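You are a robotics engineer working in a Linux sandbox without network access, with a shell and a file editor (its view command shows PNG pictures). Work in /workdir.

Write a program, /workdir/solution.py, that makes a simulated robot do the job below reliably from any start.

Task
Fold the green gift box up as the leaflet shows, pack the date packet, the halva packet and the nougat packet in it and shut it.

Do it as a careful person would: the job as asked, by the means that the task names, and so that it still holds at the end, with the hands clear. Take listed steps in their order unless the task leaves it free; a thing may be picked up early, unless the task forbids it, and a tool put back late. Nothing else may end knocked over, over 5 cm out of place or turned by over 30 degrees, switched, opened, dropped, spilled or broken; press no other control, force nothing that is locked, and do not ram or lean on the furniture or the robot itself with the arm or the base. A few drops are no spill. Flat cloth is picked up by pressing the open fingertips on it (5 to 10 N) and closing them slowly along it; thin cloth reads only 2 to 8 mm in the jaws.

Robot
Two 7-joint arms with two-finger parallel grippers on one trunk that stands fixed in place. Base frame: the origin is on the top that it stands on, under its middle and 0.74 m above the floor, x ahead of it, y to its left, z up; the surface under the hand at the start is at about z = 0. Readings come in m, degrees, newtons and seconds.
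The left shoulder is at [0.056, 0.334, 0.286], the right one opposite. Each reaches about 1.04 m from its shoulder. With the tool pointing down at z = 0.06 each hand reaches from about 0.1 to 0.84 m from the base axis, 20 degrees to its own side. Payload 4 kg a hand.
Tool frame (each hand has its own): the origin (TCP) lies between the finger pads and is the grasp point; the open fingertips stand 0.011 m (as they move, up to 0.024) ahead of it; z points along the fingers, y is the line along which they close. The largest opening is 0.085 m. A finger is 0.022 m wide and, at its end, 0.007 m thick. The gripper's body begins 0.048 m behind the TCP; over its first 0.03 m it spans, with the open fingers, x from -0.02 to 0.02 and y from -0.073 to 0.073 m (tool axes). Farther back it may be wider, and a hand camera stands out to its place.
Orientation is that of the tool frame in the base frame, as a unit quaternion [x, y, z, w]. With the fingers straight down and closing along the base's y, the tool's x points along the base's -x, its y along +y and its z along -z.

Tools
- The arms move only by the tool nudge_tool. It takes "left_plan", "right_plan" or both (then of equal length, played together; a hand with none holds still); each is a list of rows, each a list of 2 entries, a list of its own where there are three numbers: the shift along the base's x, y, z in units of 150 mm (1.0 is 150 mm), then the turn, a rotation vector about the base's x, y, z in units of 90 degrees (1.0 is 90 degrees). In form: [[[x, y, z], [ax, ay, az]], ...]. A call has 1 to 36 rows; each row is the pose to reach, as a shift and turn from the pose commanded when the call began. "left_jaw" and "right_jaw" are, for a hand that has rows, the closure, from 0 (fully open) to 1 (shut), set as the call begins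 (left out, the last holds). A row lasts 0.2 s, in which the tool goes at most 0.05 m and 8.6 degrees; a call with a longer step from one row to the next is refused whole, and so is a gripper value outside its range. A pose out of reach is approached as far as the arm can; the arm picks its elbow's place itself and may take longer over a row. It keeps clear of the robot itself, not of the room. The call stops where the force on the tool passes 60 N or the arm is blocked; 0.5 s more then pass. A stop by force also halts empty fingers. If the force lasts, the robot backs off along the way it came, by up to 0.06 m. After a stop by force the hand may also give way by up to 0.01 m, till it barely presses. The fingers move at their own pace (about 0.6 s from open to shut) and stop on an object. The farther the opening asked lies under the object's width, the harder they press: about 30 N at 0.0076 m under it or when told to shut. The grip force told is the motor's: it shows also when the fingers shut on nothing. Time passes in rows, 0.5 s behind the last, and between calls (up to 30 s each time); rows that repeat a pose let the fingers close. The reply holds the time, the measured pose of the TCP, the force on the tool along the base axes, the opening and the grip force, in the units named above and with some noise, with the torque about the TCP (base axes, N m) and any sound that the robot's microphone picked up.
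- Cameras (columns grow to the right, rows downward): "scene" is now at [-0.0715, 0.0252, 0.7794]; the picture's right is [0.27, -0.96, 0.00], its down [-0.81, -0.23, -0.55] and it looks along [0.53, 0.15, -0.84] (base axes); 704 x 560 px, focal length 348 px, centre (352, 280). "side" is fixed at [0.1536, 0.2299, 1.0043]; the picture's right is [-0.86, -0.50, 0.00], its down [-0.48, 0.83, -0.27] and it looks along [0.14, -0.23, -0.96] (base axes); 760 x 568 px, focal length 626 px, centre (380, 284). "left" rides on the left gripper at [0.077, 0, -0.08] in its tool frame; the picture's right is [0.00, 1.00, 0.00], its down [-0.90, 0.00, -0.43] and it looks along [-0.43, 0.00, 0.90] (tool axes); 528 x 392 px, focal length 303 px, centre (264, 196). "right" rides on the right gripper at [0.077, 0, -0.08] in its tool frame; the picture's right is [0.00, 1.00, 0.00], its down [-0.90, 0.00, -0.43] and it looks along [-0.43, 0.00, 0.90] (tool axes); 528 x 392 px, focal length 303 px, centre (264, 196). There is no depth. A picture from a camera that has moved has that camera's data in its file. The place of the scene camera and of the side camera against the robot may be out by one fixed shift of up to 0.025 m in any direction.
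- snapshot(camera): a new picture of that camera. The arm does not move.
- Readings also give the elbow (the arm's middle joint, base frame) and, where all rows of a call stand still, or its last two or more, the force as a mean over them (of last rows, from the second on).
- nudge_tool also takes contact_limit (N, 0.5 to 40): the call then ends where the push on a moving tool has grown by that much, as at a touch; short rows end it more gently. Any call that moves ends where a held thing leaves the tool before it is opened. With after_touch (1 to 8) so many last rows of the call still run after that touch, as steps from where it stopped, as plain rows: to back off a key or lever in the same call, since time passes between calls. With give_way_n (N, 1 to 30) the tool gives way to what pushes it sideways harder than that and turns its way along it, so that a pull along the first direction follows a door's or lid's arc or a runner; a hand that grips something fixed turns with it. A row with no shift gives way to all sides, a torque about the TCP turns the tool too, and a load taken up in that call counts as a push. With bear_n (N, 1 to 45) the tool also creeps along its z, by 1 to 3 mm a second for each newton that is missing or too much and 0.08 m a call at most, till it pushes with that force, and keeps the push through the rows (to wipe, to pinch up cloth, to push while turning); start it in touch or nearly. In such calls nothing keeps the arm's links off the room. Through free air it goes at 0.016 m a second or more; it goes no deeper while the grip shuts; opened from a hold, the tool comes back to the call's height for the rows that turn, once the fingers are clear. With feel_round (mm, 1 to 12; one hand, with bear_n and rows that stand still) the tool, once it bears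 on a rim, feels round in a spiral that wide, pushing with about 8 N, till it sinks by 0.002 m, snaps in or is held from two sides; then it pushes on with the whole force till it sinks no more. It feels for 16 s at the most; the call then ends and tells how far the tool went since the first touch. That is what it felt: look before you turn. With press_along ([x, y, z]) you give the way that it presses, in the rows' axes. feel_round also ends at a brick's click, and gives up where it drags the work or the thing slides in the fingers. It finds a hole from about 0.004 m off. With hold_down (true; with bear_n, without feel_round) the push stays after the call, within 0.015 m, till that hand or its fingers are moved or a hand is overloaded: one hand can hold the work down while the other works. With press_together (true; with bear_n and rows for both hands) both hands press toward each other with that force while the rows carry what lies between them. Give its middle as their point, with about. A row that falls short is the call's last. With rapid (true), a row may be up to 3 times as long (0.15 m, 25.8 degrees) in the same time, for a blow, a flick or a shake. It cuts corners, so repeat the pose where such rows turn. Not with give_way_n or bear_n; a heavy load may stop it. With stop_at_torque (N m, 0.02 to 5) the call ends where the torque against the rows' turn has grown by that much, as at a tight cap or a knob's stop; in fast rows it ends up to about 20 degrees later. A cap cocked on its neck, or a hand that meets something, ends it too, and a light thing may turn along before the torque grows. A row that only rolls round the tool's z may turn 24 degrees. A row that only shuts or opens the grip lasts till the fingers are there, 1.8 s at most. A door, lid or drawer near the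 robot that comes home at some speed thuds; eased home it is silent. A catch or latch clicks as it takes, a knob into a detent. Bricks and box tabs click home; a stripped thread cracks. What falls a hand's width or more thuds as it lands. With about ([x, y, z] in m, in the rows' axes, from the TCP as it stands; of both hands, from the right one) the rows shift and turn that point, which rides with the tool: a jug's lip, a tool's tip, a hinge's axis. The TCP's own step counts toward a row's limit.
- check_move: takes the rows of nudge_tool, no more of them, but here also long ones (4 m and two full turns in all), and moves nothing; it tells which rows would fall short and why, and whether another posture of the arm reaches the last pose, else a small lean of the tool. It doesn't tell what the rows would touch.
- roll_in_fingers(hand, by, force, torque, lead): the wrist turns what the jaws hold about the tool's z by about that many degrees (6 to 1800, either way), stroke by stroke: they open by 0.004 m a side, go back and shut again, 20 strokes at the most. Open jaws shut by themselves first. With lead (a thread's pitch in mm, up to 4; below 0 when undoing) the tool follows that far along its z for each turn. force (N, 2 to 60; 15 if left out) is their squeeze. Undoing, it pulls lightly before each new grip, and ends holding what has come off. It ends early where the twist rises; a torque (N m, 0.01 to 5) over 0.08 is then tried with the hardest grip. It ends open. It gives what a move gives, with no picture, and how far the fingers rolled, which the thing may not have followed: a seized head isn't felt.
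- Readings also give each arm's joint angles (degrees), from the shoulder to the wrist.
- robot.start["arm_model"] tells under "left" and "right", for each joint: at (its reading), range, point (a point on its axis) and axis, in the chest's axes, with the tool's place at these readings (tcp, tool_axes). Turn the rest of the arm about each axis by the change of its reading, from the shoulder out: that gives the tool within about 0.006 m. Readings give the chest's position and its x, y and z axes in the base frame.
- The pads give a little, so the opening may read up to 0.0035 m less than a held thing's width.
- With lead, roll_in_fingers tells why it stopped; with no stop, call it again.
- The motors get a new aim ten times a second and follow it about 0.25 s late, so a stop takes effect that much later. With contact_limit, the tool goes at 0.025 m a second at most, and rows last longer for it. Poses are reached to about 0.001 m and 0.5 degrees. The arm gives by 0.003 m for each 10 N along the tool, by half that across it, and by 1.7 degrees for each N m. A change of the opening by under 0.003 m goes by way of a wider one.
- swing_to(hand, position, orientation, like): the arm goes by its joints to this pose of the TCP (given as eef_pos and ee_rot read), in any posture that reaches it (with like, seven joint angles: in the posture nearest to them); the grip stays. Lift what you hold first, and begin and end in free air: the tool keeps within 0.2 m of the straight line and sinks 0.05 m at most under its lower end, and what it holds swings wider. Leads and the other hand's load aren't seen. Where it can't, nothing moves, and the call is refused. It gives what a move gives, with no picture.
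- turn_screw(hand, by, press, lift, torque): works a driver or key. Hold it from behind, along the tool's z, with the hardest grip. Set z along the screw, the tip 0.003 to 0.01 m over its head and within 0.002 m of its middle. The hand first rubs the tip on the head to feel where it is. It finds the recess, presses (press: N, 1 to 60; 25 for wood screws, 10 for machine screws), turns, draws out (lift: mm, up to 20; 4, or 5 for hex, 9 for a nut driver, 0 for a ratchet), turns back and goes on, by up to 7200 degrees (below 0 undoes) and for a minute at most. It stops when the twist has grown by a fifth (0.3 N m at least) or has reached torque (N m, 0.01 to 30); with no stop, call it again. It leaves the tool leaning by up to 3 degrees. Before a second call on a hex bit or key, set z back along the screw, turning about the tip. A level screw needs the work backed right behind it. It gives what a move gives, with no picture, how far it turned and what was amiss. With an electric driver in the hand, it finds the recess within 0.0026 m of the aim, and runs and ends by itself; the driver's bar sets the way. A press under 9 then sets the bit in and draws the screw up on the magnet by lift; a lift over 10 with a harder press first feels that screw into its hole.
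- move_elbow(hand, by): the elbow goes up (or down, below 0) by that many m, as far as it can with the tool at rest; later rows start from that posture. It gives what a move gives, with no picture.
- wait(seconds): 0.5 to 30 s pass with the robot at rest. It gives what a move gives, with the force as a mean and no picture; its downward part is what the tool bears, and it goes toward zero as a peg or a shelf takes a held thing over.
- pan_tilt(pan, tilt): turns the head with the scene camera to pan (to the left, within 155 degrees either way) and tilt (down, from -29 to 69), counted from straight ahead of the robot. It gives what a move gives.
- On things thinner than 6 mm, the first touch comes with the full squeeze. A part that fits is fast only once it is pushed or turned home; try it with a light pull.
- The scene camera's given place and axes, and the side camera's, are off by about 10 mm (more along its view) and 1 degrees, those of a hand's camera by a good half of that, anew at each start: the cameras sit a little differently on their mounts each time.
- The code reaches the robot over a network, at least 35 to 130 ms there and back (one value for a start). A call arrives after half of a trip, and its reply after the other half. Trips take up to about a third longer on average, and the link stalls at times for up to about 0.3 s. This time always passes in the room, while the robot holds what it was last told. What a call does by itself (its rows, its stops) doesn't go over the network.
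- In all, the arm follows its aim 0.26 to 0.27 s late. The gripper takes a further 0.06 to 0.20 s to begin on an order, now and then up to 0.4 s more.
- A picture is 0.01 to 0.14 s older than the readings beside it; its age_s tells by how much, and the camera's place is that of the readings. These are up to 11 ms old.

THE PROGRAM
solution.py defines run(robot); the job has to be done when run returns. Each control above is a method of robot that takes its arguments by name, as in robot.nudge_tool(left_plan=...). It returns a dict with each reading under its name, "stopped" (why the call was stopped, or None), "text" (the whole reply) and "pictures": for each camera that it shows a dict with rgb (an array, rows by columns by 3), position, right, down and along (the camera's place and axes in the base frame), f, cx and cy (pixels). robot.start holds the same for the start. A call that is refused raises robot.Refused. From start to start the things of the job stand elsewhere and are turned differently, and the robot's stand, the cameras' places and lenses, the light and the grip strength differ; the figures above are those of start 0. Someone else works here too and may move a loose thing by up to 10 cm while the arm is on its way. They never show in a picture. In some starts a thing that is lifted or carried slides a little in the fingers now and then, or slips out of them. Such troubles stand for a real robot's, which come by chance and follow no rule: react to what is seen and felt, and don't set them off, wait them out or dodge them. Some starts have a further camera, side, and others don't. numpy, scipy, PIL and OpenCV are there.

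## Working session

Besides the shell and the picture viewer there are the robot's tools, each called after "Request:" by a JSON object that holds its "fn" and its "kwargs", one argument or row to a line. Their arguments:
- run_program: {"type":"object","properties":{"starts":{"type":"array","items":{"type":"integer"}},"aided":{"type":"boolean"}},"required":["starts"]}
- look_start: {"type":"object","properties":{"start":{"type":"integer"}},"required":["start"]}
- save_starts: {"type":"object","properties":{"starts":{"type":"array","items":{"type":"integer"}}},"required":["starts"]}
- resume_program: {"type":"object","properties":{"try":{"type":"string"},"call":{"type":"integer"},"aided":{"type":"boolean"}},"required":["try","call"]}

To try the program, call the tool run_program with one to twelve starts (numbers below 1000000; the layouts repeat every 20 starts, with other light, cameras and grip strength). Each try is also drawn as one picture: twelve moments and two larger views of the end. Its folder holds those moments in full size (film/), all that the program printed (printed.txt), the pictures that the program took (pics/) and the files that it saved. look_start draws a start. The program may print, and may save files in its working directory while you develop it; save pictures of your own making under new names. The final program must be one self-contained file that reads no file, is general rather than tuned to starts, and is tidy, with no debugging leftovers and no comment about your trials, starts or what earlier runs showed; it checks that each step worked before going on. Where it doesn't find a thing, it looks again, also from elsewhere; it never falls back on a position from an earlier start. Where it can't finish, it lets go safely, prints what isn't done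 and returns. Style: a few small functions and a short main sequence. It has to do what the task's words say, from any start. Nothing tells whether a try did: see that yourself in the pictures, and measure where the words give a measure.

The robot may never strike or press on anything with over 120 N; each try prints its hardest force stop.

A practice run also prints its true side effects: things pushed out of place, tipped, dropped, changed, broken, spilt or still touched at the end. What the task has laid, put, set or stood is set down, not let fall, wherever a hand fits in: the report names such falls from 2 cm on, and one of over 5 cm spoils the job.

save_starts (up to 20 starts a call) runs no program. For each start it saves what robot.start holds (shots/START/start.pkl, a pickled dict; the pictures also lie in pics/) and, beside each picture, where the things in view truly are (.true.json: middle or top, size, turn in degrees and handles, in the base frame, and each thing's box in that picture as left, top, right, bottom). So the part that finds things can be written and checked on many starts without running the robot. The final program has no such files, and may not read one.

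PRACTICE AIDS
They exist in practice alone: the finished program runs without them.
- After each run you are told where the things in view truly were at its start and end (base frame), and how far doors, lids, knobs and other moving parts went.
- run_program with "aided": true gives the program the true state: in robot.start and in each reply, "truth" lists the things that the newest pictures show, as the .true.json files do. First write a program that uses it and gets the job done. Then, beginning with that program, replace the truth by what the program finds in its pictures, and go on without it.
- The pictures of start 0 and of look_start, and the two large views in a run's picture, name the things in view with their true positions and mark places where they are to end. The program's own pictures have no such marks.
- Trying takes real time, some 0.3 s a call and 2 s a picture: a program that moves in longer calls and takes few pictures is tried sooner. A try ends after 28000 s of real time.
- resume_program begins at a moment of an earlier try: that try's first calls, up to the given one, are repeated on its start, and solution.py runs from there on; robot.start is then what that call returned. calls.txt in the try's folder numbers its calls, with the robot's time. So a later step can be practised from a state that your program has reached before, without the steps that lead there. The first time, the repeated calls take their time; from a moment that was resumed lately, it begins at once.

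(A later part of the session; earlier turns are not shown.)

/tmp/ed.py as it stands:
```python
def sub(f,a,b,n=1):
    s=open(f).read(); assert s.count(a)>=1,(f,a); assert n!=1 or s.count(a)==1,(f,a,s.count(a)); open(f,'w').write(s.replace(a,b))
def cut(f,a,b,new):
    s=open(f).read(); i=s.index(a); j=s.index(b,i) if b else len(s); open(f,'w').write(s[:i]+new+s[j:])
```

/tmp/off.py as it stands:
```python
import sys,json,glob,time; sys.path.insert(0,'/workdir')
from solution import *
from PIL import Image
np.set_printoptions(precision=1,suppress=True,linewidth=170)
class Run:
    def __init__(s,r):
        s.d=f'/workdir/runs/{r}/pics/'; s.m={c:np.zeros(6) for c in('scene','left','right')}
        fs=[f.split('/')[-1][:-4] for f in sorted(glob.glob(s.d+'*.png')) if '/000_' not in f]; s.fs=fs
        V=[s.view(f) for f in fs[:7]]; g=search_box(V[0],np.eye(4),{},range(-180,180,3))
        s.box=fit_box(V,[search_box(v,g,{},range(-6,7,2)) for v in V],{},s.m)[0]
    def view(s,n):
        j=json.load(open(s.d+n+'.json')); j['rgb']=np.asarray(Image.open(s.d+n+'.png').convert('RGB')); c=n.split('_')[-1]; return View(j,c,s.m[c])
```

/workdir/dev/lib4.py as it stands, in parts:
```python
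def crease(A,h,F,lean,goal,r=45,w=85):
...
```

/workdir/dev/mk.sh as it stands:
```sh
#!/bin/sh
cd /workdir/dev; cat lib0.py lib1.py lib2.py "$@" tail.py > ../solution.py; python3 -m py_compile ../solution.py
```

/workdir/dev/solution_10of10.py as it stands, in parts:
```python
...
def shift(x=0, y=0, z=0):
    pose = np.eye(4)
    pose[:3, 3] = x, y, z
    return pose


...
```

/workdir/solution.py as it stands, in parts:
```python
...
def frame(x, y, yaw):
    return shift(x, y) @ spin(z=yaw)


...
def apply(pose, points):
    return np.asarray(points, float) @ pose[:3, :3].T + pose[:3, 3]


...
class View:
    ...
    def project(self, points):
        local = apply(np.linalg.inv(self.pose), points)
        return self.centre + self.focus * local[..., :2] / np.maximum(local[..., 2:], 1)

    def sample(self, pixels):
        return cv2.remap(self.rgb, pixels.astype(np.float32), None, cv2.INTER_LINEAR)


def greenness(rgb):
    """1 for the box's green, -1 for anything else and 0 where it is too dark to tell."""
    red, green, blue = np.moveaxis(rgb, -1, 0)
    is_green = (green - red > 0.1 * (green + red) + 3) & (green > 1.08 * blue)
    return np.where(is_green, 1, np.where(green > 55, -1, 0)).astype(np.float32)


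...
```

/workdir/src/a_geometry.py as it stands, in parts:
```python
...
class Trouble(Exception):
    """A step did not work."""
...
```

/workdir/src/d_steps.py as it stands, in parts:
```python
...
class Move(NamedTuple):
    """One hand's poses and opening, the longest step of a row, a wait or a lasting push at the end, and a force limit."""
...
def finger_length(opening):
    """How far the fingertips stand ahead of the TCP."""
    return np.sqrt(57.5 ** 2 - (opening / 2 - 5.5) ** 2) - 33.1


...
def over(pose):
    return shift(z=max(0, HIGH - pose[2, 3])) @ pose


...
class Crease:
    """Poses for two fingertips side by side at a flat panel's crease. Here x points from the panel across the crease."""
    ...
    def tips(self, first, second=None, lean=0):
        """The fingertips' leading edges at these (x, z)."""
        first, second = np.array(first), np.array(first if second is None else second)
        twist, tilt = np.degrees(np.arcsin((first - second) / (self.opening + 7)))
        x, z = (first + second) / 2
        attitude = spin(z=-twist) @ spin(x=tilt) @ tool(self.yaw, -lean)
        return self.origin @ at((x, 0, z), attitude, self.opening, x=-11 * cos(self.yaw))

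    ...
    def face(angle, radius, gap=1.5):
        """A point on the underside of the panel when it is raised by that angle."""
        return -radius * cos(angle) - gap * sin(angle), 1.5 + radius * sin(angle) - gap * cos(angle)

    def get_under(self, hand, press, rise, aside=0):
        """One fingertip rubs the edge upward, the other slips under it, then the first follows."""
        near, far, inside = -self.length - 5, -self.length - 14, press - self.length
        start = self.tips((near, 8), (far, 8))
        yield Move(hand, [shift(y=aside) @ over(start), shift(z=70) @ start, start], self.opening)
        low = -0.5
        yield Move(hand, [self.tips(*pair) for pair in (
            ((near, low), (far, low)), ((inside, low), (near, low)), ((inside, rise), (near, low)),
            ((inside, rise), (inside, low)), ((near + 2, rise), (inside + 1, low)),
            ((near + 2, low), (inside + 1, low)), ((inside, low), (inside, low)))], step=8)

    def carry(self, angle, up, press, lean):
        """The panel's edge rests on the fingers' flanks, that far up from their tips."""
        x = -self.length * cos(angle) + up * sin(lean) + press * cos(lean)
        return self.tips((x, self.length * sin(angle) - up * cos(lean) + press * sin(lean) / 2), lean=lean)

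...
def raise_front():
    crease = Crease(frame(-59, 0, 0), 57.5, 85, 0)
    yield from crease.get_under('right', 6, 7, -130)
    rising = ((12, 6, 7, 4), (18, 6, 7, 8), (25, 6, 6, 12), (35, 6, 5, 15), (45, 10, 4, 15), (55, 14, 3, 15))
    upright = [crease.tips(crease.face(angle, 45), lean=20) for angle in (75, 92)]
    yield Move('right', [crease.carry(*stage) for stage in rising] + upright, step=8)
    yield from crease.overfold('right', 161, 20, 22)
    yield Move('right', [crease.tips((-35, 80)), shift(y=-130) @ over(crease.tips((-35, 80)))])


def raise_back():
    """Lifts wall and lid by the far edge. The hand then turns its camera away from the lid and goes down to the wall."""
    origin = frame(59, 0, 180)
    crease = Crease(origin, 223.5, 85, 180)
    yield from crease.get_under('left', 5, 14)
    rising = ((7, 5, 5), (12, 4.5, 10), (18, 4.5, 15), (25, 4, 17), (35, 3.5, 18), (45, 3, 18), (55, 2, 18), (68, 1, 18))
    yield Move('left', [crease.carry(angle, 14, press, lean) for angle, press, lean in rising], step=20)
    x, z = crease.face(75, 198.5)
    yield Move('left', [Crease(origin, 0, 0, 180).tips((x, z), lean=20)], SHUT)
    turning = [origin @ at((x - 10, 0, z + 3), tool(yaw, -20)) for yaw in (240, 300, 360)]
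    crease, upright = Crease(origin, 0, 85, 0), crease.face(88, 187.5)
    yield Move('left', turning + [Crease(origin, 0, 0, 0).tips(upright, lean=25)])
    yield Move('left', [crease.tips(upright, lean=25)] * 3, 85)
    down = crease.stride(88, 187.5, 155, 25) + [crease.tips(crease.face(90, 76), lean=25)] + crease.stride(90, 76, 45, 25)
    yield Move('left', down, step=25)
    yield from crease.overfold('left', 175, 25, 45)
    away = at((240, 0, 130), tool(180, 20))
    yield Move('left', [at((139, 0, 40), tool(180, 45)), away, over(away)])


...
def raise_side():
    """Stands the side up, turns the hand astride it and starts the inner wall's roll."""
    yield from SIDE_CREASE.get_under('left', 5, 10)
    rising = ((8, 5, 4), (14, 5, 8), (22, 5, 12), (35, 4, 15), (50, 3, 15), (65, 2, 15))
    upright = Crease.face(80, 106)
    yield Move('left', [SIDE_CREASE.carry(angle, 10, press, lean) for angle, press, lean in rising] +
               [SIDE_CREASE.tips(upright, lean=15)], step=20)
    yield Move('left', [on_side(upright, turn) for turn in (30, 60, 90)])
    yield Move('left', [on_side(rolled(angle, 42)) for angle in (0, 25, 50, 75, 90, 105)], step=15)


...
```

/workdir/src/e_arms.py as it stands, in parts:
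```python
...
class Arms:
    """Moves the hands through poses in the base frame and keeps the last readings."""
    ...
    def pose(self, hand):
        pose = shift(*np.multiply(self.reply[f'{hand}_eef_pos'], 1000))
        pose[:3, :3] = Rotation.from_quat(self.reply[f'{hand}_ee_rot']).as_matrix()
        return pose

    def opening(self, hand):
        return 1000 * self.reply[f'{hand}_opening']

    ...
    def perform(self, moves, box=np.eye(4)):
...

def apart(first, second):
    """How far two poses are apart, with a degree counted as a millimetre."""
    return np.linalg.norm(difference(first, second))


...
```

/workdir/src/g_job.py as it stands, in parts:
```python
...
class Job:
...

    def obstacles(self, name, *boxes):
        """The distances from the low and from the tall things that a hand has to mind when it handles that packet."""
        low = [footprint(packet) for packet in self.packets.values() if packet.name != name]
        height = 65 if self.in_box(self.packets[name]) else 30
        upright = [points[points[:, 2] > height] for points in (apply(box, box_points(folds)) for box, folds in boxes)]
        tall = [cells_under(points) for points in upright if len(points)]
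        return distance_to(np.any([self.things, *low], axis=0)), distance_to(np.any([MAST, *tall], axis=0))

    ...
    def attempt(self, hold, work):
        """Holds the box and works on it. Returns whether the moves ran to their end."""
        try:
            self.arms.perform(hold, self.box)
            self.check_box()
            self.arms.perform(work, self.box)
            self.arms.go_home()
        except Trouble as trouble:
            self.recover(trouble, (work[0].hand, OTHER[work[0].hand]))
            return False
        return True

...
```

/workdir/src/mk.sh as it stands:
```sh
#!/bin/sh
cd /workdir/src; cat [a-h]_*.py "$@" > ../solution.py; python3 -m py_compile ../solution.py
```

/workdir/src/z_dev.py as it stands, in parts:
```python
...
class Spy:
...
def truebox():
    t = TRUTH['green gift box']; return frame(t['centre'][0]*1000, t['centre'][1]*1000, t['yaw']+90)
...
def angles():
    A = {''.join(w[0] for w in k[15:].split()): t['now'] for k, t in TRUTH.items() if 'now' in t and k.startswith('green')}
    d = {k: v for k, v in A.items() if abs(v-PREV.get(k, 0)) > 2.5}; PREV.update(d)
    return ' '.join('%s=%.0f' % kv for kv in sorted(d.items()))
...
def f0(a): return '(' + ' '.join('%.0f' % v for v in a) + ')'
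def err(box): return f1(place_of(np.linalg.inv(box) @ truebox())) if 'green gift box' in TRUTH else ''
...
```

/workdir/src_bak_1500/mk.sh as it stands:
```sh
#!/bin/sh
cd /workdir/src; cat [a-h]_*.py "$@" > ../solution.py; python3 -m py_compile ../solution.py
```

Request:
{"fn": "resume_program", "kwargs": {
  "try": "086_start203",
  "call": 90,
  "aided": true
}}

```text
start 203: the program ran to its end; ended at 409 s after 93 calls; force stops 0; side effects: gift box is still touched; picture: runs/092_start203/film.png
truly, at the start (base frame, m): green gift box middle [0.285, 0.133, 0.002], turned -82.0 degrees; date packet middle [0.495, 0.336, 0.011], turned 30.0 degrees; green gift box inside top [0.289, 0.134, 0.003], turned -82.0 degrees; halva packet middle [0.447, -0.074, 0.01], turned -169.0 degrees; nougat packet middle [0.128, -0.094, 0.01], turned 32.0 degrees; green gift box right inner wall middle [0.311, -0.057, 0.002], turned to 0.0 degrees (shut 90.0, open 0.0); green gift box right wall top middle [0.307, -0.025, 0.002], turned to 0.0 degrees (shut 90.0, open 0.0); green gift box right back ear middle [0.387, 0.025, 0.002], turned to 0.0 degrees (shut 90.0, open 0.0); green gift box right outer wall middle [0.302, 0.007, 0.002], turned to -0.0 degrees (shut 90.0, open 0.0); wooden handle bar middle [0.335, -0.2, 0.007], turned 0.0 degrees; green gift box right lid wing middle [0.474, 0.049, 0.002], turned to 0.0 degrees (shut 90.0, open 0.0); green gift box left lid wing middle [0.445, 0.264, 0.002], turned to 0.0 degrees (shut 90.0, open 0.0); green gift box right front ear middle [0.216, 0.002, 0.002], turned to -0.0 degrees (shut 90.0, open 0.0); tea glass middle [0.42, -0.28, 0.038], turned 0.0 degrees; brass thumb nut middle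 [0.495, -0.205, 0.007], turned 0.0 degrees; green gift box left back ear middle [0.355, 0.265, 0.002], turned to 0.0 degrees (shut 90.0, open 0.0)
truly, at the end (base frame, m): green gift box middle [0.285, 0.136, 0.002], turned -81.0 degrees; date packet middle [0.51, 0.321, 0.011], turned 120.0 degrees; halva packet middle [0.455, -0.118, 0.01], turned -169.0 degrees; nougat packet middle [0.128, -0.094, 0.01], turned 32.0 degrees; green gift box front wall middle [0.227, 0.127, 0.03], turned to 89.8 degrees (shut 90.0, open 0.0); green gift box tuck flap middle [0.539, 0.177, 0.002], turned to 0.9 degrees (shut 90.0, open 0.0); green gift box back wall middle [0.372, 0.15, 0.002], turned to 0.0 degrees (shut 90.0, open 0.0); green gift box left front ear middle [0.198, 0.243, 0.029], turned to -24.0 degrees (shut 90.0, open 0.0); green gift box right front ear middle [0.235, 0.008, 0.029], turned to -24.0 degrees (shut 90.0, open 0.0); green gift box lid middle [0.458, 0.164, 0.002], turned to -0.0 degrees (shut 90.0, open 0.0); green gift box left outer wall middle [0.265, 0.262, 0.002], turned to 0.1 degrees (shut 90.0, open 0.0); green gift box right outer wall middle [0.305, 0.01, 0.002], turned to 0.1 degrees (shut 90.0, open 0.0); box leaflet middle [0.7, 0.107, 0.143], turned -91.0 degrees; green gift box left wall top middle [0.26, 0.294, 0.002], turned to -0.0 degrees (shut 90.0, open 0.0); green gift box right wall top middle [0.31, -0.021, 0.002], turned to -0.0 degrees (shut 90.0, open 0.0); green gift box right lid wing middle [0.476, 0.057, 0.002], turned to 0.2 degrees (shut 90.0, open 0.0)
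truly, parts that move: green gift box right inner wall turns from 90 (shut) to 0 (open) degrees: 0 at the start, 0 to 0 on the way, -0 at the end; green gift box right wall top turns from 90 (shut) to 0 (open) degrees: 0 at the start, 0 to 0 on the way, -0 at the end; green gift box right back ear turns from 90 (shut) to 0 (open) degrees: 0 at the start, 0 to 0 on the way, 0 at the end; green gift box right outer wall turns from 90 (shut) to 0 (open) degrees: -0 at the start, -0 to 0.1 on the way, 0.1 at the end; green gift box right lid wing turns from 90 (shut) to 0 (open) degrees: 0 at the start, 0 to 0.2 on the way, 0.2 at the end; green gift box left lid wing turns from 90 (shut) to 0 (open) degrees: 0 at the start, 0 to 0.3 on the way, 0.3 at the end; green gift box right front ear turns from 90 (shut) to 0 (open) degrees: -0 at the start, -24.2 to -0 on the way, -24 at the end; green gift box left back ear turns from 90 (shut) to 0 (open) degrees: 0 at the start, 0 to 0 on the way, 0 at the end
0 0 ['old 15.0', 'dwell 16.0', 'twice 29.0']
2 0 ['old 15.0', 'dwell 16.0', 'twice 28.0']
-2 0 ['old 16.0', 'dwell 16.0', 'twice 30.0']
0 1 ['old 17.0', 'dwell 17.0', 'twice 30.0']
2 1 ['old 17.0', 'dwell 16.0', 'twice 28.0']
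-2 1 ['old 17.0', 'dwell 17.0', 'twice 32.0']
0 -1 ['old 15.0', 'dwell 15.0', 'twice 28.0']
2 -1 ['old 15.0', 'dwell 15.0', 'twice 21.0']
0 -2 ['old 15.0', 'dwell 15.0', 'twice 27.0']
```

```bash
cd /workdir; python3 - <<'E'
exec(open('/tmp/ed.py').read())
f='src/d_steps.py'
cut(f,'''        """One fingertip rubs the edge upward''','    def carry(','''        """One fingertip rubs the edge upward and the other slips under it. Then they change parts."""
        near, far, inside, low = -self.length - 5, -self.length - 14, press - self.length, -0.5
        start = self.tips((near, 8), (far, 8))
        yield Move(hand, [shift(y=aside) @ over(start), shift(z=70) @ start, start], self.opening)
        rub = [((inside, rise), (near, low)), ((inside, rise), (inside, low)),
               ((near + 2, rise), (inside + 1, low)), ((near + 2, low), (inside + 1, low))]
        pairs = [((near, low), (far, low)), ((inside, low), (near, low)), *rub, *(pair[::-1] for pair in rub)]
        yield Move(hand, [self.tips(*pair) for pair in pairs] + [self.tips((inside, low))], step=8)

''')
sub(f,"get_under('right', 6, 7, -130)","get_under('right', 6, 6, -130)")
sub(f,"get_under('left', 5, 14)","get_under('left', 5, 11)")
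sub(f,"get_under('left', 5, 10)","get_under('left', 5, 8)")
cut(f,"    rising = ((7, 5, 5), (12, 4.5, 10)","    yield Move('left', [Crease(origin, 0, 0, 180)",'''    rising = ((7, 14, 5, 5), (12, 14, 4.5, 10), (18, 14, 4.5, 15), (25, 14, 4, 17), (35, 15, 3.5, 18), (45, 20, 3, 18),
              (55, 28, 2, 18), (68, 36, 1, 18))
    yield Move('left', [crease.carry(*stage) for stage in rising], step=20)
    x, z = crease.face(75, 180)
''')
sub(f,"187.5","175",3)
E
cat > src/x8.py <<'E'

def run(robot):
    robot = Spy(robot); arms = Arms(robot); robot.snapshot(camera='side'); box = truebox() @ shift(1)
    for k, move in enumerate(raise_back()):
        arms.perform([move], box); f = arms.reply['left_ft_force']
        if k: robot.snapshot(camera='left'); robot.snapshot(camera='side'); print(k, err(box), angles(), f0(f))
E
cd src; ./mk.sh z_dev.py x8.py
```

```text
(no output)
```

Request:
{"fn": "resume_program", "kwargs": {
  "try": "086_start203",
  "call": 90,
  "aided": true
}}

```text
start 203: the program ran to its end; ended at 263 s after 33 calls; force stops 0; side effects: gift box is still touched; picture: runs/093_start203/film.png
truly, at the start (base frame, m): green gift box middle [0.285, 0.133, 0.002], turned -82.0 degrees; date packet middle [0.495, 0.336, 0.011], turned 30.0 degrees; green gift box inside top [0.289, 0.134, 0.003], turned -82.0 degrees; halva packet middle [0.447, -0.074, 0.01], turned -169.0 degrees; nougat packet middle [0.128, -0.094, 0.01], turned 32.0 degrees; green gift box right inner wall middle [0.311, -0.057, 0.002], turned to 0.0 degrees (shut 90.0, open 0.0); green gift box right wall top middle [0.307, -0.025, 0.002], turned to 0.0 degrees (shut 90.0, open 0.0); green gift box right back ear middle [0.387, 0.025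, 0.002], turned to 0.0 degrees (shut 90.0, open 0.0); green gift box right outer wall middle [0.302, 0.007, 0.002], turned to -0.0 degrees (shut 90.0, open 0.0); wooden handle bar middle [0.335, -0.2, 0.007], turned 0.0 degrees; green gift box right lid wing middle [0.474, 0.049, 0.002], turned to 0.0 degrees (shut 90.0, open 0.0); green gift box left lid wing middle [0.445, 0.264, 0.002], turned to 0.0 degrees (shut 90.0, open 0.0); green gift box right front ear middle [0.216, 0.002, 0.002], turned to -0.0 degrees (shut 90.0, open 0.0); tea glass middle [0.42, -0.28, 0.038], turned 0.0 degrees; brass thumb nut middle [0.495, -0.205, 0.007], turned 0.0 degrees; green gift box left back ear middle [0.355, 0.265, 0.002], turned to 0.0 degrees (shut 90.0, open 0.0)
truly, at the end (base frame, m): green gift box middle [0.288, 0.134, 0.002], turned -82.0 degrees; date packet middle [0.51, 0.321, 0.011], turned 120.0 degrees; halva packet middle [0.455, -0.118, 0.01], turned -169.0 degrees; nougat packet middle [0.128, -0.094, 0.01], turned 32.0 degrees; green gift box front wall middle [0.23, 0.126, 0.03], turned to 89.9 degrees (shut 90.0, open 0.0); green gift box back wall middle [0.349, 0.142, 0.031], turned to 85.7 degrees (shut 90.0, open 0.0); green gift box tuck flap middle [0.44, 0.155, 0.167], turned to 0.7 degrees (shut 90.0, open 0.0); green gift box left front ear middle [0.203, 0.242, 0.029], turned to -24.2 degrees (shut 90.0, open 0.0); green gift box right front ear middle [0.235, 0.007, 0.029], turned to -24.2 degrees (shut 90.0, open 0.0); green gift box left outer wall middle [0.271, 0.26, 0.002], turned to 0.0 degrees (shut 90.0, open 0.0); green gift box right outer wall middle [0.306, 0.008, 0.002], turned to 0.0 degrees (shut 90.0, open 0.0); green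 gift box lid middle [0.387, 0.148, 0.104], turned to -35.5 degrees (shut 90.0, open 0.0); green gift box left back ear middle [0.345, 0.261, 0.028], turned to -29.0 degrees (shut 90.0, open 0.0); green gift box right back ear middle [0.377, 0.028, 0.028], turned to -29.0 degrees (shut 90.0, open 0.0); green gift box left wall top middle [0.266, 0.292, 0.002], turned to -0.0 degrees (shut 90.0, open 0.0); green gift box right wall top middle [0.31, -0.024, 0.002], turned to -0.0 degrees (shut 90.0, open 0.0)
truly, parts that move: green gift box right inner wall turns from 90 (shut) to 0 (open) degrees: 0 at the start, 0 to 0 on the way, -0 at the end; green gift box right wall top turns from 90 (shut) to 0 (open) degrees: 0 at the start, 0 to 0 on the way, -0 at the end; green gift box right back ear turns from 90 (shut) to 0 (open) degrees: 0 at the start, -54.7 to 0 on the way, -29 at the end; green gift box right outer wall turns from 90 (shut) to 0 (open) degrees: -0 at the start, -0 to -0 on the way, 0 at the end; green gift box right lid wing turns from 90 (shut) to 0 (open) degrees: 0 at the start, 0 to 0 on the way, -0 at the end; green gift box left lid wing turns from 90 (shut) to 0 (open) degrees: 0 at the start, 0 to 0 on the way, 0 at the end; green gift box right front ear turns from 90 (shut) to 0 (open) degrees: -0 at the start, -24.2 to -0 on the way, -24.2 at the end; green gift box left back ear turns from 90 (shut) to 0 (open) degrees: 0 at the start, -54.7 to 0 on the way, -29 at the end
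1 (-2.0 0.1 0.0) bw=3 fw=90 l=4 lfe=-24 rfe=-24 (7 -2 0)
2 (-1.9 1.1 0.0) bw=59 l=12 tf=3 (2 0 0)
3 (-1.9 1.1 0.0) bw=69 l=9 (1 0 0)
4 (-1.9 1.1 0.0) bw=82 (1 -0 -1)
5 (-1.9 1.1 0.0)  (2 -0 1)
6 (-1.9 1.1 0.0) bw=87 l=3 (2 0 0)
7 (-1.9 1.1 0.0) bw=154 l=-74 lbe=-55 rbe=-55 (9 3 25)
8 (-1.9 1.1 0.0) bw=91 l=-34 lbe=-29 rbe=-29 (-0 -0 0)
9 (-1.9 1.1 0.0) bw=86 (-1 0 -1)
```

Request:
{"fn": "resume_program", "kwargs": {
  "try": "086_start203",
  "call": 117,
  "aided": true
}}

```text
start 203: the program ran to its end; ended at 338 s after 32 calls; force stops 0; side effects: gift box is still touched; picture: runs/094_start203/film.png
truly, at the start (base frame, m): green gift box middle [0.285, 0.133, 0.002], turned -82.0 degrees; date packet middle [0.495, 0.336, 0.011], turned 30.0 degrees; green gift box inside top [0.289, 0.134, 0.003], turned -82.0 degrees; halva packet middle [0.447, -0.074, 0.01], turned -169.0 degrees; nougat packet middle [0.128, -0.094, 0.01], turned 32.0 degrees; green gift box right inner wall middle [0.311, -0.057, 0.002], turned to 0.0 degrees (shut 90.0, open 0.0); green gift box right wall top middle [0.307, -0.025, 0.002], turned to 0.0 degrees (shut 90.0, open 0.0); green gift box right back ear middle [0.387, 0.025, 0.002], turned to 0.0 degrees (shut 90.0, open 0.0); green gift box right outer wall middle [0.302, 0.007, 0.002], turned to -0.0 degrees (shut 90.0, open 0.0); wooden handle bar middle [0.335, -0.2, 0.007], turned 0.0 degrees; green gift box right lid wing middle [0.474, 0.049, 0.002], turned to 0.0 degrees (shut 90.0, open 0.0); green gift box left lid wing middle [0.445, 0.264, 0.002], turned to 0.0 degrees (shut 90.0, open 0.0); green gift box right front ear middle [0.216, 0.002, 0.002], turned to -0.0 degrees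 (shut 90.0, open 0.0); tea glass middle [0.42, -0.28, 0.038], turned 0.0 degrees; brass thumb nut middle [0.495, -0.205, 0.007], turned 0.0 degrees; green gift box left back ear middle [0.355, 0.265, 0.002], turned to 0.0 degrees (shut 90.0, open 0.0)
truly, at the end (base frame, m): green gift box middle [0.287, 0.135, 0.002], turned -82.0 degrees; date packet middle [0.51, 0.321, 0.011], turned 120.0 degrees; green gift box inside top [0.291, 0.136, 0.003], turned -82.0 degrees; halva packet middle [0.455, -0.118, 0.01], turned -169.0 degrees; nougat packet middle [0.128, -0.094, 0.01], turned 32.0 degrees; green gift box front wall middle [0.229, 0.127, 0.03], turned to 89.8 degrees (shut 90.0, open 0.0); green gift box back wall middle [0.375, 0.148, 0.002], turned to -0.0 degrees (shut 90.0, open 0.0); green gift box left front ear middle [0.201, 0.243, 0.029], turned to -24.1 degrees (shut 90.0, open 0.0); green gift box left outer wall middle [0.269, 0.261, 0.002], turned to 0.1 degrees (shut 90.0, open 0.0); green gift box right front ear middle [0.235, 0.008, 0.029], turned to -24.1 degrees (shut 90.0, open 0.0); green gift box right outer wall middle [0.305, 0.009, 0.002], turned to 0.0 degrees (shut 90.0, open 0.0); green gift box left wall top middle [0.265, 0.294, 0.002], turned to -0.0 degrees (shut 90.0, open 0.0); green gift box left back ear middle [0.356, 0.267, 0.002], turned to 0.0 degrees (shut 90.0, open 0.0); green gift box right wall top middle [0.31, -0.023, 0.002], turned to -0.0 degrees (shut 90.0, open 0.0); green gift box right back ear middle [0.39, 0.028, 0.002], turned to 0.0 degrees (shut 90.0, open 0.0); green gift box tuck flap middle [0.531, 0.17, 0.056], turned to 0.2 degrees (shut 90.0, open 0.0)
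truly, parts that move: green gift box right inner wall turns from 90 (shut) to 0 (open) degrees: 0 at the start, 0 to 0 on the way, -0 at the end; green gift box right wall top turns from 90 (shut) to 0 (open) degrees: 0 at the start, 0 to 0 on the way, -0 at the end; green gift box right back ear turns from 90 (shut) to 0 (open) degrees: 0 at the start, 0 to 0 on the way, 0 at the end; green gift box right outer wall turns from 90 (shut) to 0 (open) degrees: -0 at the start, -0 to -0 on the way, 0 at the end; green gift box right lid wing turns from 90 (shut) to 0 (open) degrees: 0 at the start, 0 to 0 on the way, -0 at the end; green gift box left lid wing turns from 90 (shut) to 0 (open) degrees: 0 at the start, 0 to 0 on the way, 0 at the end; green gift box right front ear turns from 90 (shut) to 0 (open) degrees: -0 at the start, -24.2 to -0 on the way, -24.1 at the end; green gift box left back ear turns from 90 (shut) to 0 (open) degrees: 0 at the start, 0 to 0 on the way, 0 at the end
1 (-1.0 -0.0 0.0) fw=90 l=18 lfe=-24 rfe=-24 (2 0 0)
2 (-0.9 1.0 0.0) bw=14 l=70 tf=3 (1 0 0)
3 (-0.9 1.0 0.0) bw=-0 l=30 (-0 0 -0)
4 (-0.9 1.0 0.0)  (0 -0 -1)
5 (-0.9 1.0 0.0)  (1 -0 0)
6 (-0.9 1.0 0.0)  (0 -0 -1)
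7 (-0.9 1.0 0.0)  (8 1 13)
8 (-0.9 1.0 0.0) l=22 (-0 -0 -0)
9 (-0.9 1.0 0.0) tf=0 (0 0 -0)
```

```bash
cd /workdir; grep -n "SIDE_CREASE =" src/d_steps.py; grep -n "^Move\|^class Move" -A12 solution.py | head -30; grep -n "def mirrored" -A6 solution.py; cat > /tmp/c4.py <<'E'
exec(open('/tmp/off.py').read())
R=Run('086_start203'); c=Image.new('RGB',(1056,392))
for k,r in enumerate(('089','093','087','094')):
    R.d=f'/workdir/runs/{r}_start203/pics/'; n=sorted(glob.glob(R.d+'*left.png'))[0].split('/')[-1][:-4]; v=R.view(n)
    pts=np.array([[(282.5,y,z) for y in range(-20,21,5)] for z in range(0,32,2)],float)
    print(r,n,(greenness(v.sample(v.project(apply(frame(288.4,132.5,8.1),pts))))>0).mean(axis=1))
    if k<2:c.paste(Image.open(R.d+n+'.png'),(528*k,0))
c.save('/workdir/v/a.png')
E
python3 /tmp/c4.py
```

```text
173:SIDE_CREASE = Crease(frame(0, 98, -90), 123, 56, 180)
327:class Move(NamedTuple):
328-    """One hand's poses and opening, the longest step of a row, a wait or a lasting push at the end, and a force limit."""
329-    hand: str
330-    path: list
331-    opening: float = None
332-    step: float = 45
333-    wait: float = 0
334-    push: float = 0
335-    limit: float = None
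336-
337-
338-def mirrored(moves):
339-    return [move._replace(hand=OTHER[move.hand], path=[MIRROR @ pose @ MIRROR for pose in move.path]) for move in moves]
338:def mirrored(moves):
339-    return [move._replace(hand=OTHER[move.hand], path=[MIRROR @ pose @ MIRROR for pose in move.path]) for move in moves]
340-
341-
342-def tool(yaw=0, lean_x=0, lean_y=0):
343-    """The hand pointing down, turned by yaw, with its body leaning toward x and y."""
344-    return spin(-lean_y, lean_x) @ spin(z=yaw) @ spin(y=180)
089 120_left [0. 0. 0. 0. 0. 0. 0. 0. 0. 0. 0. 0. 0. 0. 0. 0.]
093 121_left [0. 0. 0. 0. 0. 0. 0. 0. 0. 0. 0. 0. 0. 0. 0. 0.]
087 120_left [0. 0. 0. 0. 0. 0. 0. 0. 0. 0. 0. 0. 0. 0. 0. 0.]
094 155_left [0. 0. 0. 0. 0. 0. 0. 0. 0. 0. 0. 0. 0. 0. 0. 0.]
```

View /workdir/v/a.png

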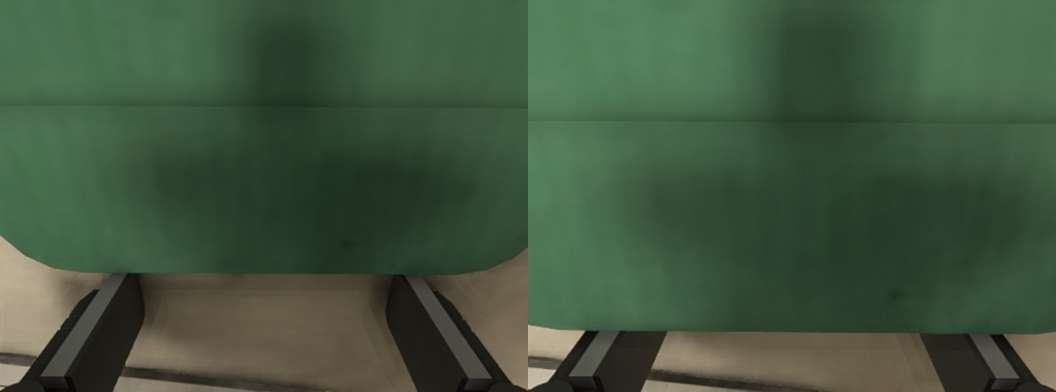

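```bash
cd /workdir; python3 - <<'E'
exec(open('/tmp/ed.py').read())
import subprocess
f='src/d_steps.py'
sub(f,'''    """One hand's poses and opening, the longest step of a row, a wait or a lasting push at the end, and a force limit."""
    hand: str
    path: list
    opening: float = None
    step: float = 45
    wait: float = 0
    push: float = 0
    limit: float = None
''','''    """One hand's way through poses in the frame of the box or packet."""
    hand: str
    path: list
    opening: float = None
    step: float = 45          # the longest step of a row
    wait: float = 0           # seconds to stay at the end
    push: float = 0           # the force with which the hand goes on holding down
    limit: float = None       # the force of a touch that ends the move
    lifts_edge: bool = False  # the hand's camera must then see the card's edge on the fingers
''')
sub(f,"[self.tips((inside, low))], step=8)","[self.tips((inside, low))], step=8, lifts_edge=self.yaw > 0)")
g=subprocess.getoutput("grep -l 'def locate' src/[a-h]_*.py")
sub(g,"def apart(first",'''def edge_is_up(view, pose, opening):
    """Whether the card's colour, seen ahead of the fingertips, goes on well up between the fingers."""
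    rows = [[(11, y, finger_length(opening) - height) for y in range(-15, 16, 3)] for height in (-8, 9)]
    red, green, _ = view.sample(view.project(apply(pose, rows))).mean(axis=1).T
    ahead, between_fingers = green / red
    return between_fingers > 0.78 * ahead


def apart(first''')
sub('src/g_job.py','''            self.arms.perform(work, self.box)
''','''            for move in work:
                self.arms.perform([move], self.box)
                if move.lifts_edge:
                    self.check_edge(move.hand)
''')
sub('src/g_job.py','''    def obstacles(self''','''    def check_edge(self, hand):
        if not edge_is_up(self.eyes.view(hand), self.arms.pose(hand), self.arms.opening(hand)):
            raise Trouble('the edge of the card has not come up')

    def obstacles(self''')
E
grep -n "def apply" -A3 src/a_geometry.py; grep -n "lifts_edge=" src/d_steps.py | awk '{print length}'
cat > src/x9.py <<'E'

_up = edge_is_up
def edge_is_up(view, pose, opening):
    rows = [[(11, y, finger_length(opening) - height) for y in range(-15, 16, 3)] for height in range(-8, 36)]
    red, green, _ = view.sample(view.project(apply(pose, rows))).mean(axis=1).T
    r = green / red / (green / red)[0]; print('  edge', int(np.argmax(r < .78)) - 8, 'at9 %.2f min %.2f' % (r[17], np.nanmin(r)))
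    return _up(view, pose, opening)
E
cd src; ./mk.sh z_dev.py x9.py; cd ..; cat > /tmp/c4.py <<'E'
exec(open('/tmp/off.py').read())
R=Run('086_start203')
for k,r in enumerate(('089','093','087','094')):
    R.d=f'/workdir/runs/{r}_start203/pics/'; n=sorted(glob.glob(R.d+'*left.png'))[0].split('/')[-1][:-4]; v=R.view(n)
    print(r,edge_is_up(v,shift(5,1.5,2)@frame(288.4,132.5,8.1)@list(raise_back())[1].path[-1],85))
E
python3 /tmp/c4.py
```

```text
53:def apply(pose, points):
54-    return np.asarray(points, float) @ pose[:3, :3].T + pose[:3, 3]
55-
56-
127
  edge 2 at9 0.61 min 0.60
089 False
  edge 23 at9 0.96 min 0.58
093 True
  edge 16 at9 0.96 min 0.58
087 True
  edge -8 at9 1.00 min 0.99
094 True
/workdir/solution.py:1520: RuntimeWarning: invalid value encountered in divide
  r = green / red / (green / red)[0]; print('  edge', int(np.argmax(r < .78)) - 8, 'at9 %.2f min %.2f' % (r[17], np.nanmin(r)))
```

Request:
{"fn": "run_program", "kwargs": {
  "starts": [203,210,206,207],
  "aided": true
}}

```text
start 203: the program ran to its end; ended at 998 s after 459 calls; force stops 0; side effects: none; picture: runs/095_start203/film.png
truly, at the start (base frame, m): green gift box middle [0.285, 0.133, 0.002], turned -82.0 degrees; date packet middle [0.495, 0.336, 0.011], turned 30.0 degrees; green gift box inside top [0.289, 0.134, 0.003], turned -82.0 degrees; halva packet middle [0.447, -0.074, 0.01], turned -169.0 degrees; nougat packet middle [0.128, -0.094, 0.01], turned 32.0 degrees; green gift box right inner wall middle [0.311, -0.057, 0.002], turned to 0.0 degrees (shut 90.0, open 0.0); green gift box right wall top middle [0.307, -0.025, 0.002], turned to 0.0 degrees (shut 90.0, open 0.0); green gift box right back ear middle [0.387, 0.025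, 0.002], turned to 0.0 degrees (shut 90.0, open 0.0); green gift box right outer wall middle [0.302, 0.007, 0.002], turned to -0.0 degrees (shut 90.0, open 0.0); wooden handle bar middle [0.335, -0.2, 0.007], turned 0.0 degrees; green gift box right lid wing middle [0.474, 0.049, 0.002], turned to 0.0 degrees (shut 90.0, open 0.0); green gift box left lid wing middle [0.445, 0.264, 0.002], turned to 0.0 degrees (shut 90.0, open 0.0); green gift box right front ear middle [0.216, 0.002, 0.002], turned to -0.0 degrees (shut 90.0, open 0.0); tea glass middle [0.42, -0.28, 0.038], turned 0.0 degrees; brass thumb nut middle [0.495, -0.205, 0.007], turned 0.0 degrees; green gift box left back ear middle [0.355, 0.265, 0.002], turned to 0.0 degrees (shut 90.0, open 0.0)
truly, at the end (base frame, m): green gift box middle [0.36, 0.059, 0.002], turned -108.0 degrees; date packet middle [0.379, 0.108, 0.014], turned -17.0 degrees; green gift box inside top [0.364, 0.058, 0.003], turned -108.0 degrees; halva packet middle [0.349, 0.013, 0.013], turned 161.0 degrees; nougat packet middle [0.362, 0.056, 0.013], turned -18.0 degrees; tea glass middle [0.42, -0.28, 0.038], turned 0.0 degrees; wooden handle bar middle [0.335, -0.2, 0.007], turned 0.0 degrees; tea glass middle [0.422, -0.36, 0.038], turned 0.0 degrees; tea glass middle [0.5, -0.285, 0.038], turned 0.0 degrees; wooden tea carrier middle [0.29, -0.405, 0.065], turned -90.0 degrees; green gift box right wall top middle [0.331, -0.031, 0.06], turned to 89.2 degrees (shut 90.0, open 0.0); brass thumb nut middle [0.495, -0.205, 0.007], turned 0.0 degrees; tea glass middle [0.502, -0.365, 0.038], turned 0.0 degrees; tea glass middle [0.42, -0.44, 0.038], turned 0.0 degrees; green gift box right back ear middle [0.365, -0.042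, 0.031], turned to 89.5 degrees (shut 90.0, open 0.0); green gift box right outer wall middle [0.33, -0.035, 0.031], turned to 89.5 degrees (shut 90.0, open 0.0)
truly, parts that move: green gift box right inner wall turns from 90 (shut) to 0 (open) degrees: 0 at the start, 0 to 100 on the way, 90.1 at the end; green gift box right wall top turns from 90 (shut) to 0 (open) degrees: 0 at the start, 0 to 98.3 on the way, 89.2 at the end; green gift box right back ear turns from 90 (shut) to 0 (open) degrees: 0 at the start, -49 to 156.8 on the way, 89.5 at the end; green gift box right outer wall turns from 90 (shut) to 0 (open) degrees: -0 at the start, -0 to 90.5 on the way, 89.5 at the end; green gift box right lid wing turns from 90 (shut) to 0 (open) degrees: 0 at the start, -0.2 to 167.9 on the way, 88.9 at the end; green gift box left lid wing turns from 90 (shut) to 0 (open) degrees: 0 at the start, 0 to 158 on the way, 93.2 at the end; green gift box right front ear turns from 90 (shut) to 0 (open) degrees: -0 at the start, -55.2 to 156.2 on the way, 89.5 at the end; green gift box left back ear turns from 90 (shut) to 0 (open) degrees: 0 at the start, -49 to 155.1 on the way, 89.5 at the end
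  28 aside date (510 320 120)
  47 aside halva (90 120 -90)
  edge 25 at9 0.97 min 0.56
  edge 16 at9 0.98 min 0.57
  edge 6 at9 0.57 min 0.57
the edge of the card has not come up; trying again
  edge 15 at9 1.00 min 0.57
261 t634 left side: (391 95 -0) e(1.0 2.5 0.3) liw=86 low=90 lwt=93 (14 10 1 1 7 13) c4 
342 t807 flap: (360 61 -9) e(0.5 -0.7 -0.0) liw=89 lwt=90 tf=53 (2 3 3) c4 
427 t937 pack nougat: (360 61 -9) e(0.5 -1.0 -0.1) l=-34 () c4 d(4 53 1) h(3 -47 179) n(3 -2 -0)
459 t998 shut: (359 59 -18) e(0.6 0.2 -0.2) l=97 tf=82 (0 4 10 29 35 39 31 40) c4 
The box is folded, packed and shut.

start 210: the program ran to its end; ended at 959 s after 426 calls; force stops 0; side effects: none; picture: runs/095_start210/film.png
truly, at the start (base frame, m): green gift box middle [0.25, 0.214, 0.002], turned -110.0 degrees; date packet middle [0.534, 0.384, 0.011], turned 102.0 degrees; green gift box inside top [0.254, 0.212, 0.003], turned -110.0 degrees; halva packet middle [0.413, -0.046, 0.01], turned -104.0 degrees; nougat packet middle [0.153, -0.043, 0.01], turned 163.0 degrees; green gift box right lid wing middle [0.379, 0.053, 0.002], turned to 0.0 degrees (shut 90.0, open 0.0); green gift box right back ear middle [0.291, 0.071, 0.002], turned to 0.0 degrees (shut 90.0, open 0.0); green gift box left inner wall middle [0.314, 0.394, 0.002], turned to 0.0 degrees (shut 90.0, open 0.0); green gift box lid middle [0.414, 0.155, 0.002], turned to -0.0 degrees (shut 90.0, open 0.0); green gift box back wall middle [0.333, 0.184, 0.002], turned to -0.0 degrees (shut 90.0, open 0.0); green gift box tuck flap middle [0.492, 0.128, 0.002], turned to -0.0 degrees (shut 90.0, open 0.0); green gift box left back ear middle [0.372, 0.299, 0.002], turned to 0.0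 degrees (shut 90.0, open 0.0); green gift box left wall top middle [0.303, 0.364, 0.002], turned to 0.0 degrees (shut 90.0, open 0.0); green gift box left lid wing middle [0.452, 0.257, 0.002], turned to 0.0 degrees (shut 90.0, open 0.0); green gift box right outer wall middle [0.207, 0.093, 0.002], turned to -0.0 degrees (shut 90.0, open 0.0); green gift box right wall top middle [0.196, 0.063, 0.002], turned to 0.0 degrees (shut 90.0, open 0.0)
truly, at the end (base frame, m): green gift box middle [0.303, 0.142, 0.002], turned -107.0 degrees; date packet middle [0.327, 0.192, 0.014], turned -17.0 degrees; green gift box inside top [0.307, 0.141, 0.003], turned -107.0 degrees; halva packet middle [0.292, 0.087, 0.013], turned 163.0 degrees; nougat packet middle [0.305, 0.138, 0.013], turned -17.0 degrees; tea glass middle [0.37, -0.23, 0.038], turned 0.0 degrees; tea glass middle [0.372, -0.31, 0.038], turned 0.0 degrees; tea glass middle [0.45, -0.235, 0.038], turned 0.0 degrees; tea glass middle [0.452, -0.315, 0.038], turned 0.0 degrees; tea glass middle [0.37, -0.39, 0.038], turned 0.0 degrees; wooden handle bar middle [0.285, -0.15, 0.007], turned 0.0 degrees; wooden tea carrier middle [0.24, -0.355, 0.065], turned -90.0 degrees; brass thumb nut middle [0.445, -0.155, 0.007], turned 0.0 degrees; tea glass middle [0.45, -0.395, 0.038], turned 0.0 degrees; tea infuser middle [0.45, -0.477, 0.039], turned 0.0 degrees; green gift box left wall top middle [0.332, 0.233, 0.06], turned to 91.0 degrees (shut 90.0, open 0.0)
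truly, parts that move: green gift box right lid wing turns from 90 (shut) to 0 (open) degrees: 0 at the start, -0.5 to 155.8 on the way, 92.5 at the end; green gift box right back ear turns from 90 (shut) to 0 (open) degrees: 0 at the start, -53.9 to 156 on the way, 89.5 at the end; green gift box left inner wall turns from 90 (shut) to 0 (open) degrees: 0 at the start, 0 to 97.1 on the way, 88.3 at the end; green gift box lid turns from 90 (shut) to 0 (open) degrees: -0 at the start, -73.8 to 97.6 on the way, 97.5 at the end; green gift box back wall turns from 90 (shut) to 0 (open) degrees: -0 at the start, -0 to 153.4 on the way, 84.7 at the end; green gift box tuck flap turns from 90 (shut) to 0 (open) degrees: -0 at the start, -0 to 114.1 on the way, 81.3 at the end; green gift box left back ear turns from 90 (shut) to 0 (open) degrees: 0 at the start, -53.9 to 158.1 on the way, 89.5 at the end; green gift box left wall top turns from 90 (shut) to 0 (open) degrees: 0 at the start, 0 to 99.1 on the way, 91 at the end
  edge 27 at9 0.98 min 0.56
  edge 15 at9 0.97 min 0.59
  edge 15 at9 0.99 min 0.56
226 t574 left side: (300 159 -18) e(-0.2 -1.0 -0.4) liw=86 low=90 lwt=93 (1 7 11) c4 
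316 t776 flap: (303 141 -17) e(-0.9 -0.5 0.5) l=-35 tf=52 (4 8 8) c4 
403 t914 pack nougat: (304 142 -17) e(-0.7 -0.7 0.4)  () c4 d(8 55 -0) h(5 -56 179) n(3 -2 -1)
426 t959 shut: (304 141 -17) e(-0.8 0.8 0.2) l=98 tf=81 (2 5 11 30 36 39 32 42) c4 
The box is folded, packed and shut.

start 206: the program ran to its end; ended at 969 s after 439 calls; force stops 0; side effects: none; picture: runs/095_start206/film.png
truly, at the start (base frame, m): green gift box middle [0.326, 0.113, 0.002], turned -88.0 degrees; date packet middle [0.452, 0.323, 0.011], turned 161.0 degrees; green gift box inside top [0.33, 0.113, 0.003], turned -88.0 degrees; halva packet middle [0.545, -0.107, 0.01], turned 88.0 degrees; nougat packet middle [0.109, 0.021, 0.01], turned -61.0 degrees; green gift box right lid wing middle [0.505, 0.01, 0.002], turned to 0.0 degrees (shut 90.0, open 0.0); brass thumb nut middle [0.495, -0.205, 0.007], turned 0.0 degrees; green gift box right back ear middle [0.417, -0.005, 0.002], turned to 0.0 degrees (shut 90.0, open 0.0); box leaflet middle [0.71, 0.101, 0.143], turned -90.0 degrees; tea glass middle [0.5, -0.285, 0.038], turned 0.0 degrees; tea glass middle [0.42, -0.28, 0.038], turned 0.0 degrees; green gift box right inner wall middle [0.332, -0.078, 0.002], turned to 0.0 degrees (shut 90.0, open 0.0); green gift box right wall top middle [0.331, -0.047, 0.002], turned to 0.0 degrees (shut 90.0, open 0.0); green gift box lid middle [0.501, 0.118, 0.002], turned to -0.0 degrees (shut 90.0, open 0.0); green gift box tuck flap middle [0.583, 0.121, 0.002], turned to -0.0 degrees (shut 90.0, open 0.0); green gift box right outer wall middle [0.33, -0.014, 0.002], turned to -0.0 degrees (shut 90.0, open 0.0)
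truly, at the end (base frame, m): green gift box middle [0.33, 0.059, 0.002], turned -99.0 degrees; date packet middle [0.342, 0.108, 0.014], turned 174.0 degrees; green gift box inside top [0.334, 0.058, 0.003], turned -99.0 degrees; halva packet middle [0.326, -0.001, 0.013], turned 170.0 degrees; nougat packet middle [0.335, 0.056, 0.013], turned 171.0 degrees; tea glass middle [0.42, -0.28, 0.038], turned 0.0 degrees; wooden handle bar middle [0.335, -0.2, 0.007], turned 0.0 degrees; tea glass middle [0.422, -0.36, 0.038], turned 0.0 degrees; tea glass middle [0.5, -0.285, 0.038], turned 0.0 degrees; wooden tea carrier middle [0.29, -0.405, 0.065], turned -90.0 degrees; green gift box right wall top middle [0.316, -0.035, 0.06], turned to 86.6 degrees (shut 90.0, open 0.0); brass thumb nut middle [0.495, -0.205, 0.007], turned 0.0 degrees; tea glass middle [0.502, -0.365, 0.038], turned 0.0 degrees; tea glass middle [0.42, -0.44, 0.038], turned 0.0 degrees; green gift box right back ear middle [0.351, -0.04, 0.031], turned to 89.5 degrees (shut 90.0, open 0.0); green gift box right outer wall middle [0.315, -0.039, 0.031], turned to 89.5 degrees (shut 90.0, open 0.0)
truly, parts that move: green gift box right lid wing turns from 90 (shut) to 0 (open) degrees: 0 at the start, 0 to 156 on the way, 92.6 at the end; green gift box right back ear turns from 90 (shut) to 0 (open) degrees: 0 at the start, -35 to 157.5 on the way, 89.5 at the end; green gift box right inner wall turns from 90 (shut) to 0 (open) degrees: 0 at the start, 0 to 99.6 on the way, 92.7 at the end; green gift box right wall top turns from 90 (shut) to 0 (open) degrees: 0 at the start, 0 to 90.1 on the way, 86.6 at the end; green gift box lid turns from 90 (shut) to 0 (open) degrees: -0 at the start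, -69.9 to 97.1 on the way, 97 at the end; green gift box tuck flap turns from 90 (shut) to 0 (open) degrees: -0 at the start, -0 to 113.1 on the way, 81.8 at the end; green gift box right outer wall turns from 90 (shut) to 0 (open) degrees: -0 at the start, -0 to 90.5 on the way, 89.5 at the end; green gift box left inner wall turns from 90 (shut) to 0 (open) degrees: 0 at the start, 0 to 96.3 on the way, 88.6 at the end
  28 aside nougat (150 -60 150)
  edge 26 at9 0.97 min 0.57
  edge 15 at9 0.97 min 0.56
  edge 15 at9 0.98 min 0.54
239 t592 left side: (360 102 -9) e(0.1 -1.3 -0.4) bw=85 liw=86 low=90 lwt=93 (1 7 13) c4 
320 t767 flap: (346 79 -9) e(-0.3 -0.8 -0.1) tf=52 (5 5 6) c4 
407 t907 pack nougat: (347 80 -9) e(-0.9 -0.7 0.0)  () c4 d(4 50 -177) h(5 -60 178) n(6 -3 180)
439 t969 shut: (330 60 -8) e(0.2 -0.6 -0.5) l=97 tf=82 (1 5 11 30 36 39 32 41) c4 
The box is folded, packed and shut.

start 207: the program ran to its end; ended at 1030 s after 450 calls; force stops 0; side effects: none; picture: runs/095_start207/film.png
truly, at the start (base frame, m): green gift box middle [0.347, 0.102, 0.002], turned -58.0 degrees; date packet middle [0.532, 0.375, 0.011], turned 76.0 degrees; green gift box inside top [0.35, 0.104, 0.003], turned -58.0 degrees; halva packet middle [0.56, -0.041, 0.01], turned -131.0 degrees; nougat packet middle [0.099, 0.102, 0.01], turned -4.0 degrees; green gift box right wall top middle [0.431, -0.034, 0.002], turned to 0.0 degrees (shut 90.0, open 0.0); green gift box right inner wall middle [0.448, -0.061, 0.002], turned to 0.0 degrees (shut 90.0, open 0.0); green gift box right outer wall middle [0.414, -0.007, 0.002], turned to -0.0 degrees (shut 90.0, open 0.0); green gift box right back ear middle [0.484, 0.044, 0.002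], turned to 0.0 degrees (shut 90.0, open 0.0); green gift box right front ear middle [0.337, -0.047, 0.002], turned to -0.0 degrees (shut 90.0, open 0.0); brass thumb nut middle [0.495, -0.155, 0.007], turned 0.0 degrees; green gift box right lid wing middle [0.553, 0.102, 0.002], turned to 0.0 degrees (shut 90.0, open 0.0); wooden handle bar middle [0.335, -0.15, 0.007], turned 0.0 degrees; green gift box back wall middle [0.422, 0.148, 0.002], turned to -0.0 degrees (shut 90.0, open 0.0); tea glass middle [0.42, -0.23, 0.038], turned 0.0 degrees; tea glass middle [0.5, -0.235, 0.038], turned 0.0 degrees
truly, at the end (base frame, m): green gift box middle [0.3, 0.139, 0.002], turned -108.0 degrees; date packet middle [0.322, 0.191, 0.014], turned -17.0 degrees; green gift box inside top [0.304, 0.138, 0.003], turned -108.0 degrees; halva packet middle [0.289, 0.09, 0.013], turned -19.0 degrees; nougat packet middle [0.305, 0.136, 0.013], turned -18.0 degrees; tea glass middle [0.42, -0.23, 0.038], turned 0.0 degrees; tea glass middle [0.422, -0.31, 0.038], turned 0.0 degrees; wooden tea carrier middle [0.29, -0.355, 0.065], turned -90.0 degrees; wooden handle bar middle [0.335, -0.15, 0.007], turned 0.0 degrees; tea glass middle [0.42, -0.39, 0.038], turned 0.0 degrees; tea glass middle [0.5, -0.235, 0.038], turned 0.0 degrees; tea glass middle [0.502, -0.315, 0.038], turned 0.0 degrees; brass thumb nut middle [0.495, -0.155, 0.007], turned 0.0 degrees; tea glass middle [0.5, -0.395, 0.038], turned 0.0 degrees; green gift box left wall top middle [0.33, 0.23, 0.059], turned to 91.3 degrees (shut 90.0, open 0.0); tea infuser middle [0.5, -0.477, 0.039], turned 0.0 degrees
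truly, parts that move: green gift box right wall top turns from 90 (shut) to 0 (open) degrees: 0 at the start, 0 to 98.4 on the way, 88.6 at the end; green gift box right inner wall turns from 90 (shut) to 0 (open) degrees: 0 at the start, 0 to 97.7 on the way, 90.7 at the end; green gift box right outer wall turns from 90 (shut) to 0 (open) degrees: -0 at the start, -0 to 90.5 on the way, 89.5 at the end; green gift box right back ear turns from 90 (shut) to 0 (open) degrees: 0 at the start, -47.7 to 156.9 on the way, 89.5 at the end; green gift box right front ear turns from 90 (shut) to 0 (open) degrees: -0 at the start, -52 to 155.1 on the way, 89.5 at the end; green gift box right lid wing turns from 90 (shut) to 0 (open) degrees: 0 at the start, 0 to 158.2 on the way, 93.8 at the end; green gift box back wall turns from 90 (shut) to 0 (open) degrees: -0 at the start, -0 to 151.7 on the way, 85.4 at the end; green gift box left back ear turns from 90 (shut) to 0 (open) degrees: 0 at the start, -47.7 to 157.2 on the way, 89.5 at the end
  edge 27 at9 0.97 min 0.58
  edge 16 at9 0.98 min 0.55
  edge 17 at9 0.98 min 0.55
252 t654 left side: (345 141 -9) e(-0.5 -2.3 -0.2) liw=86 low=90 lwt=93 (1 7 13) c4 
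342 t856 flap: (300 141 -19) e(-0.4 -2.3 0.5) l=-34 tf=52 (6 12 15) c4 
427 t984 pack nougat: (300 142 -19) e(-0.6 -2.9 -0.5)  () c4 d(4 56 2) h(6 -50 0) n(6 0 1)
450 t1030 shut: (300 140 -18) e(0.2 -1.1 0.4) l=97 tf=82 (2 5 12 30 37 40 33 42) c4 
The box is folded, packed and shut.
```

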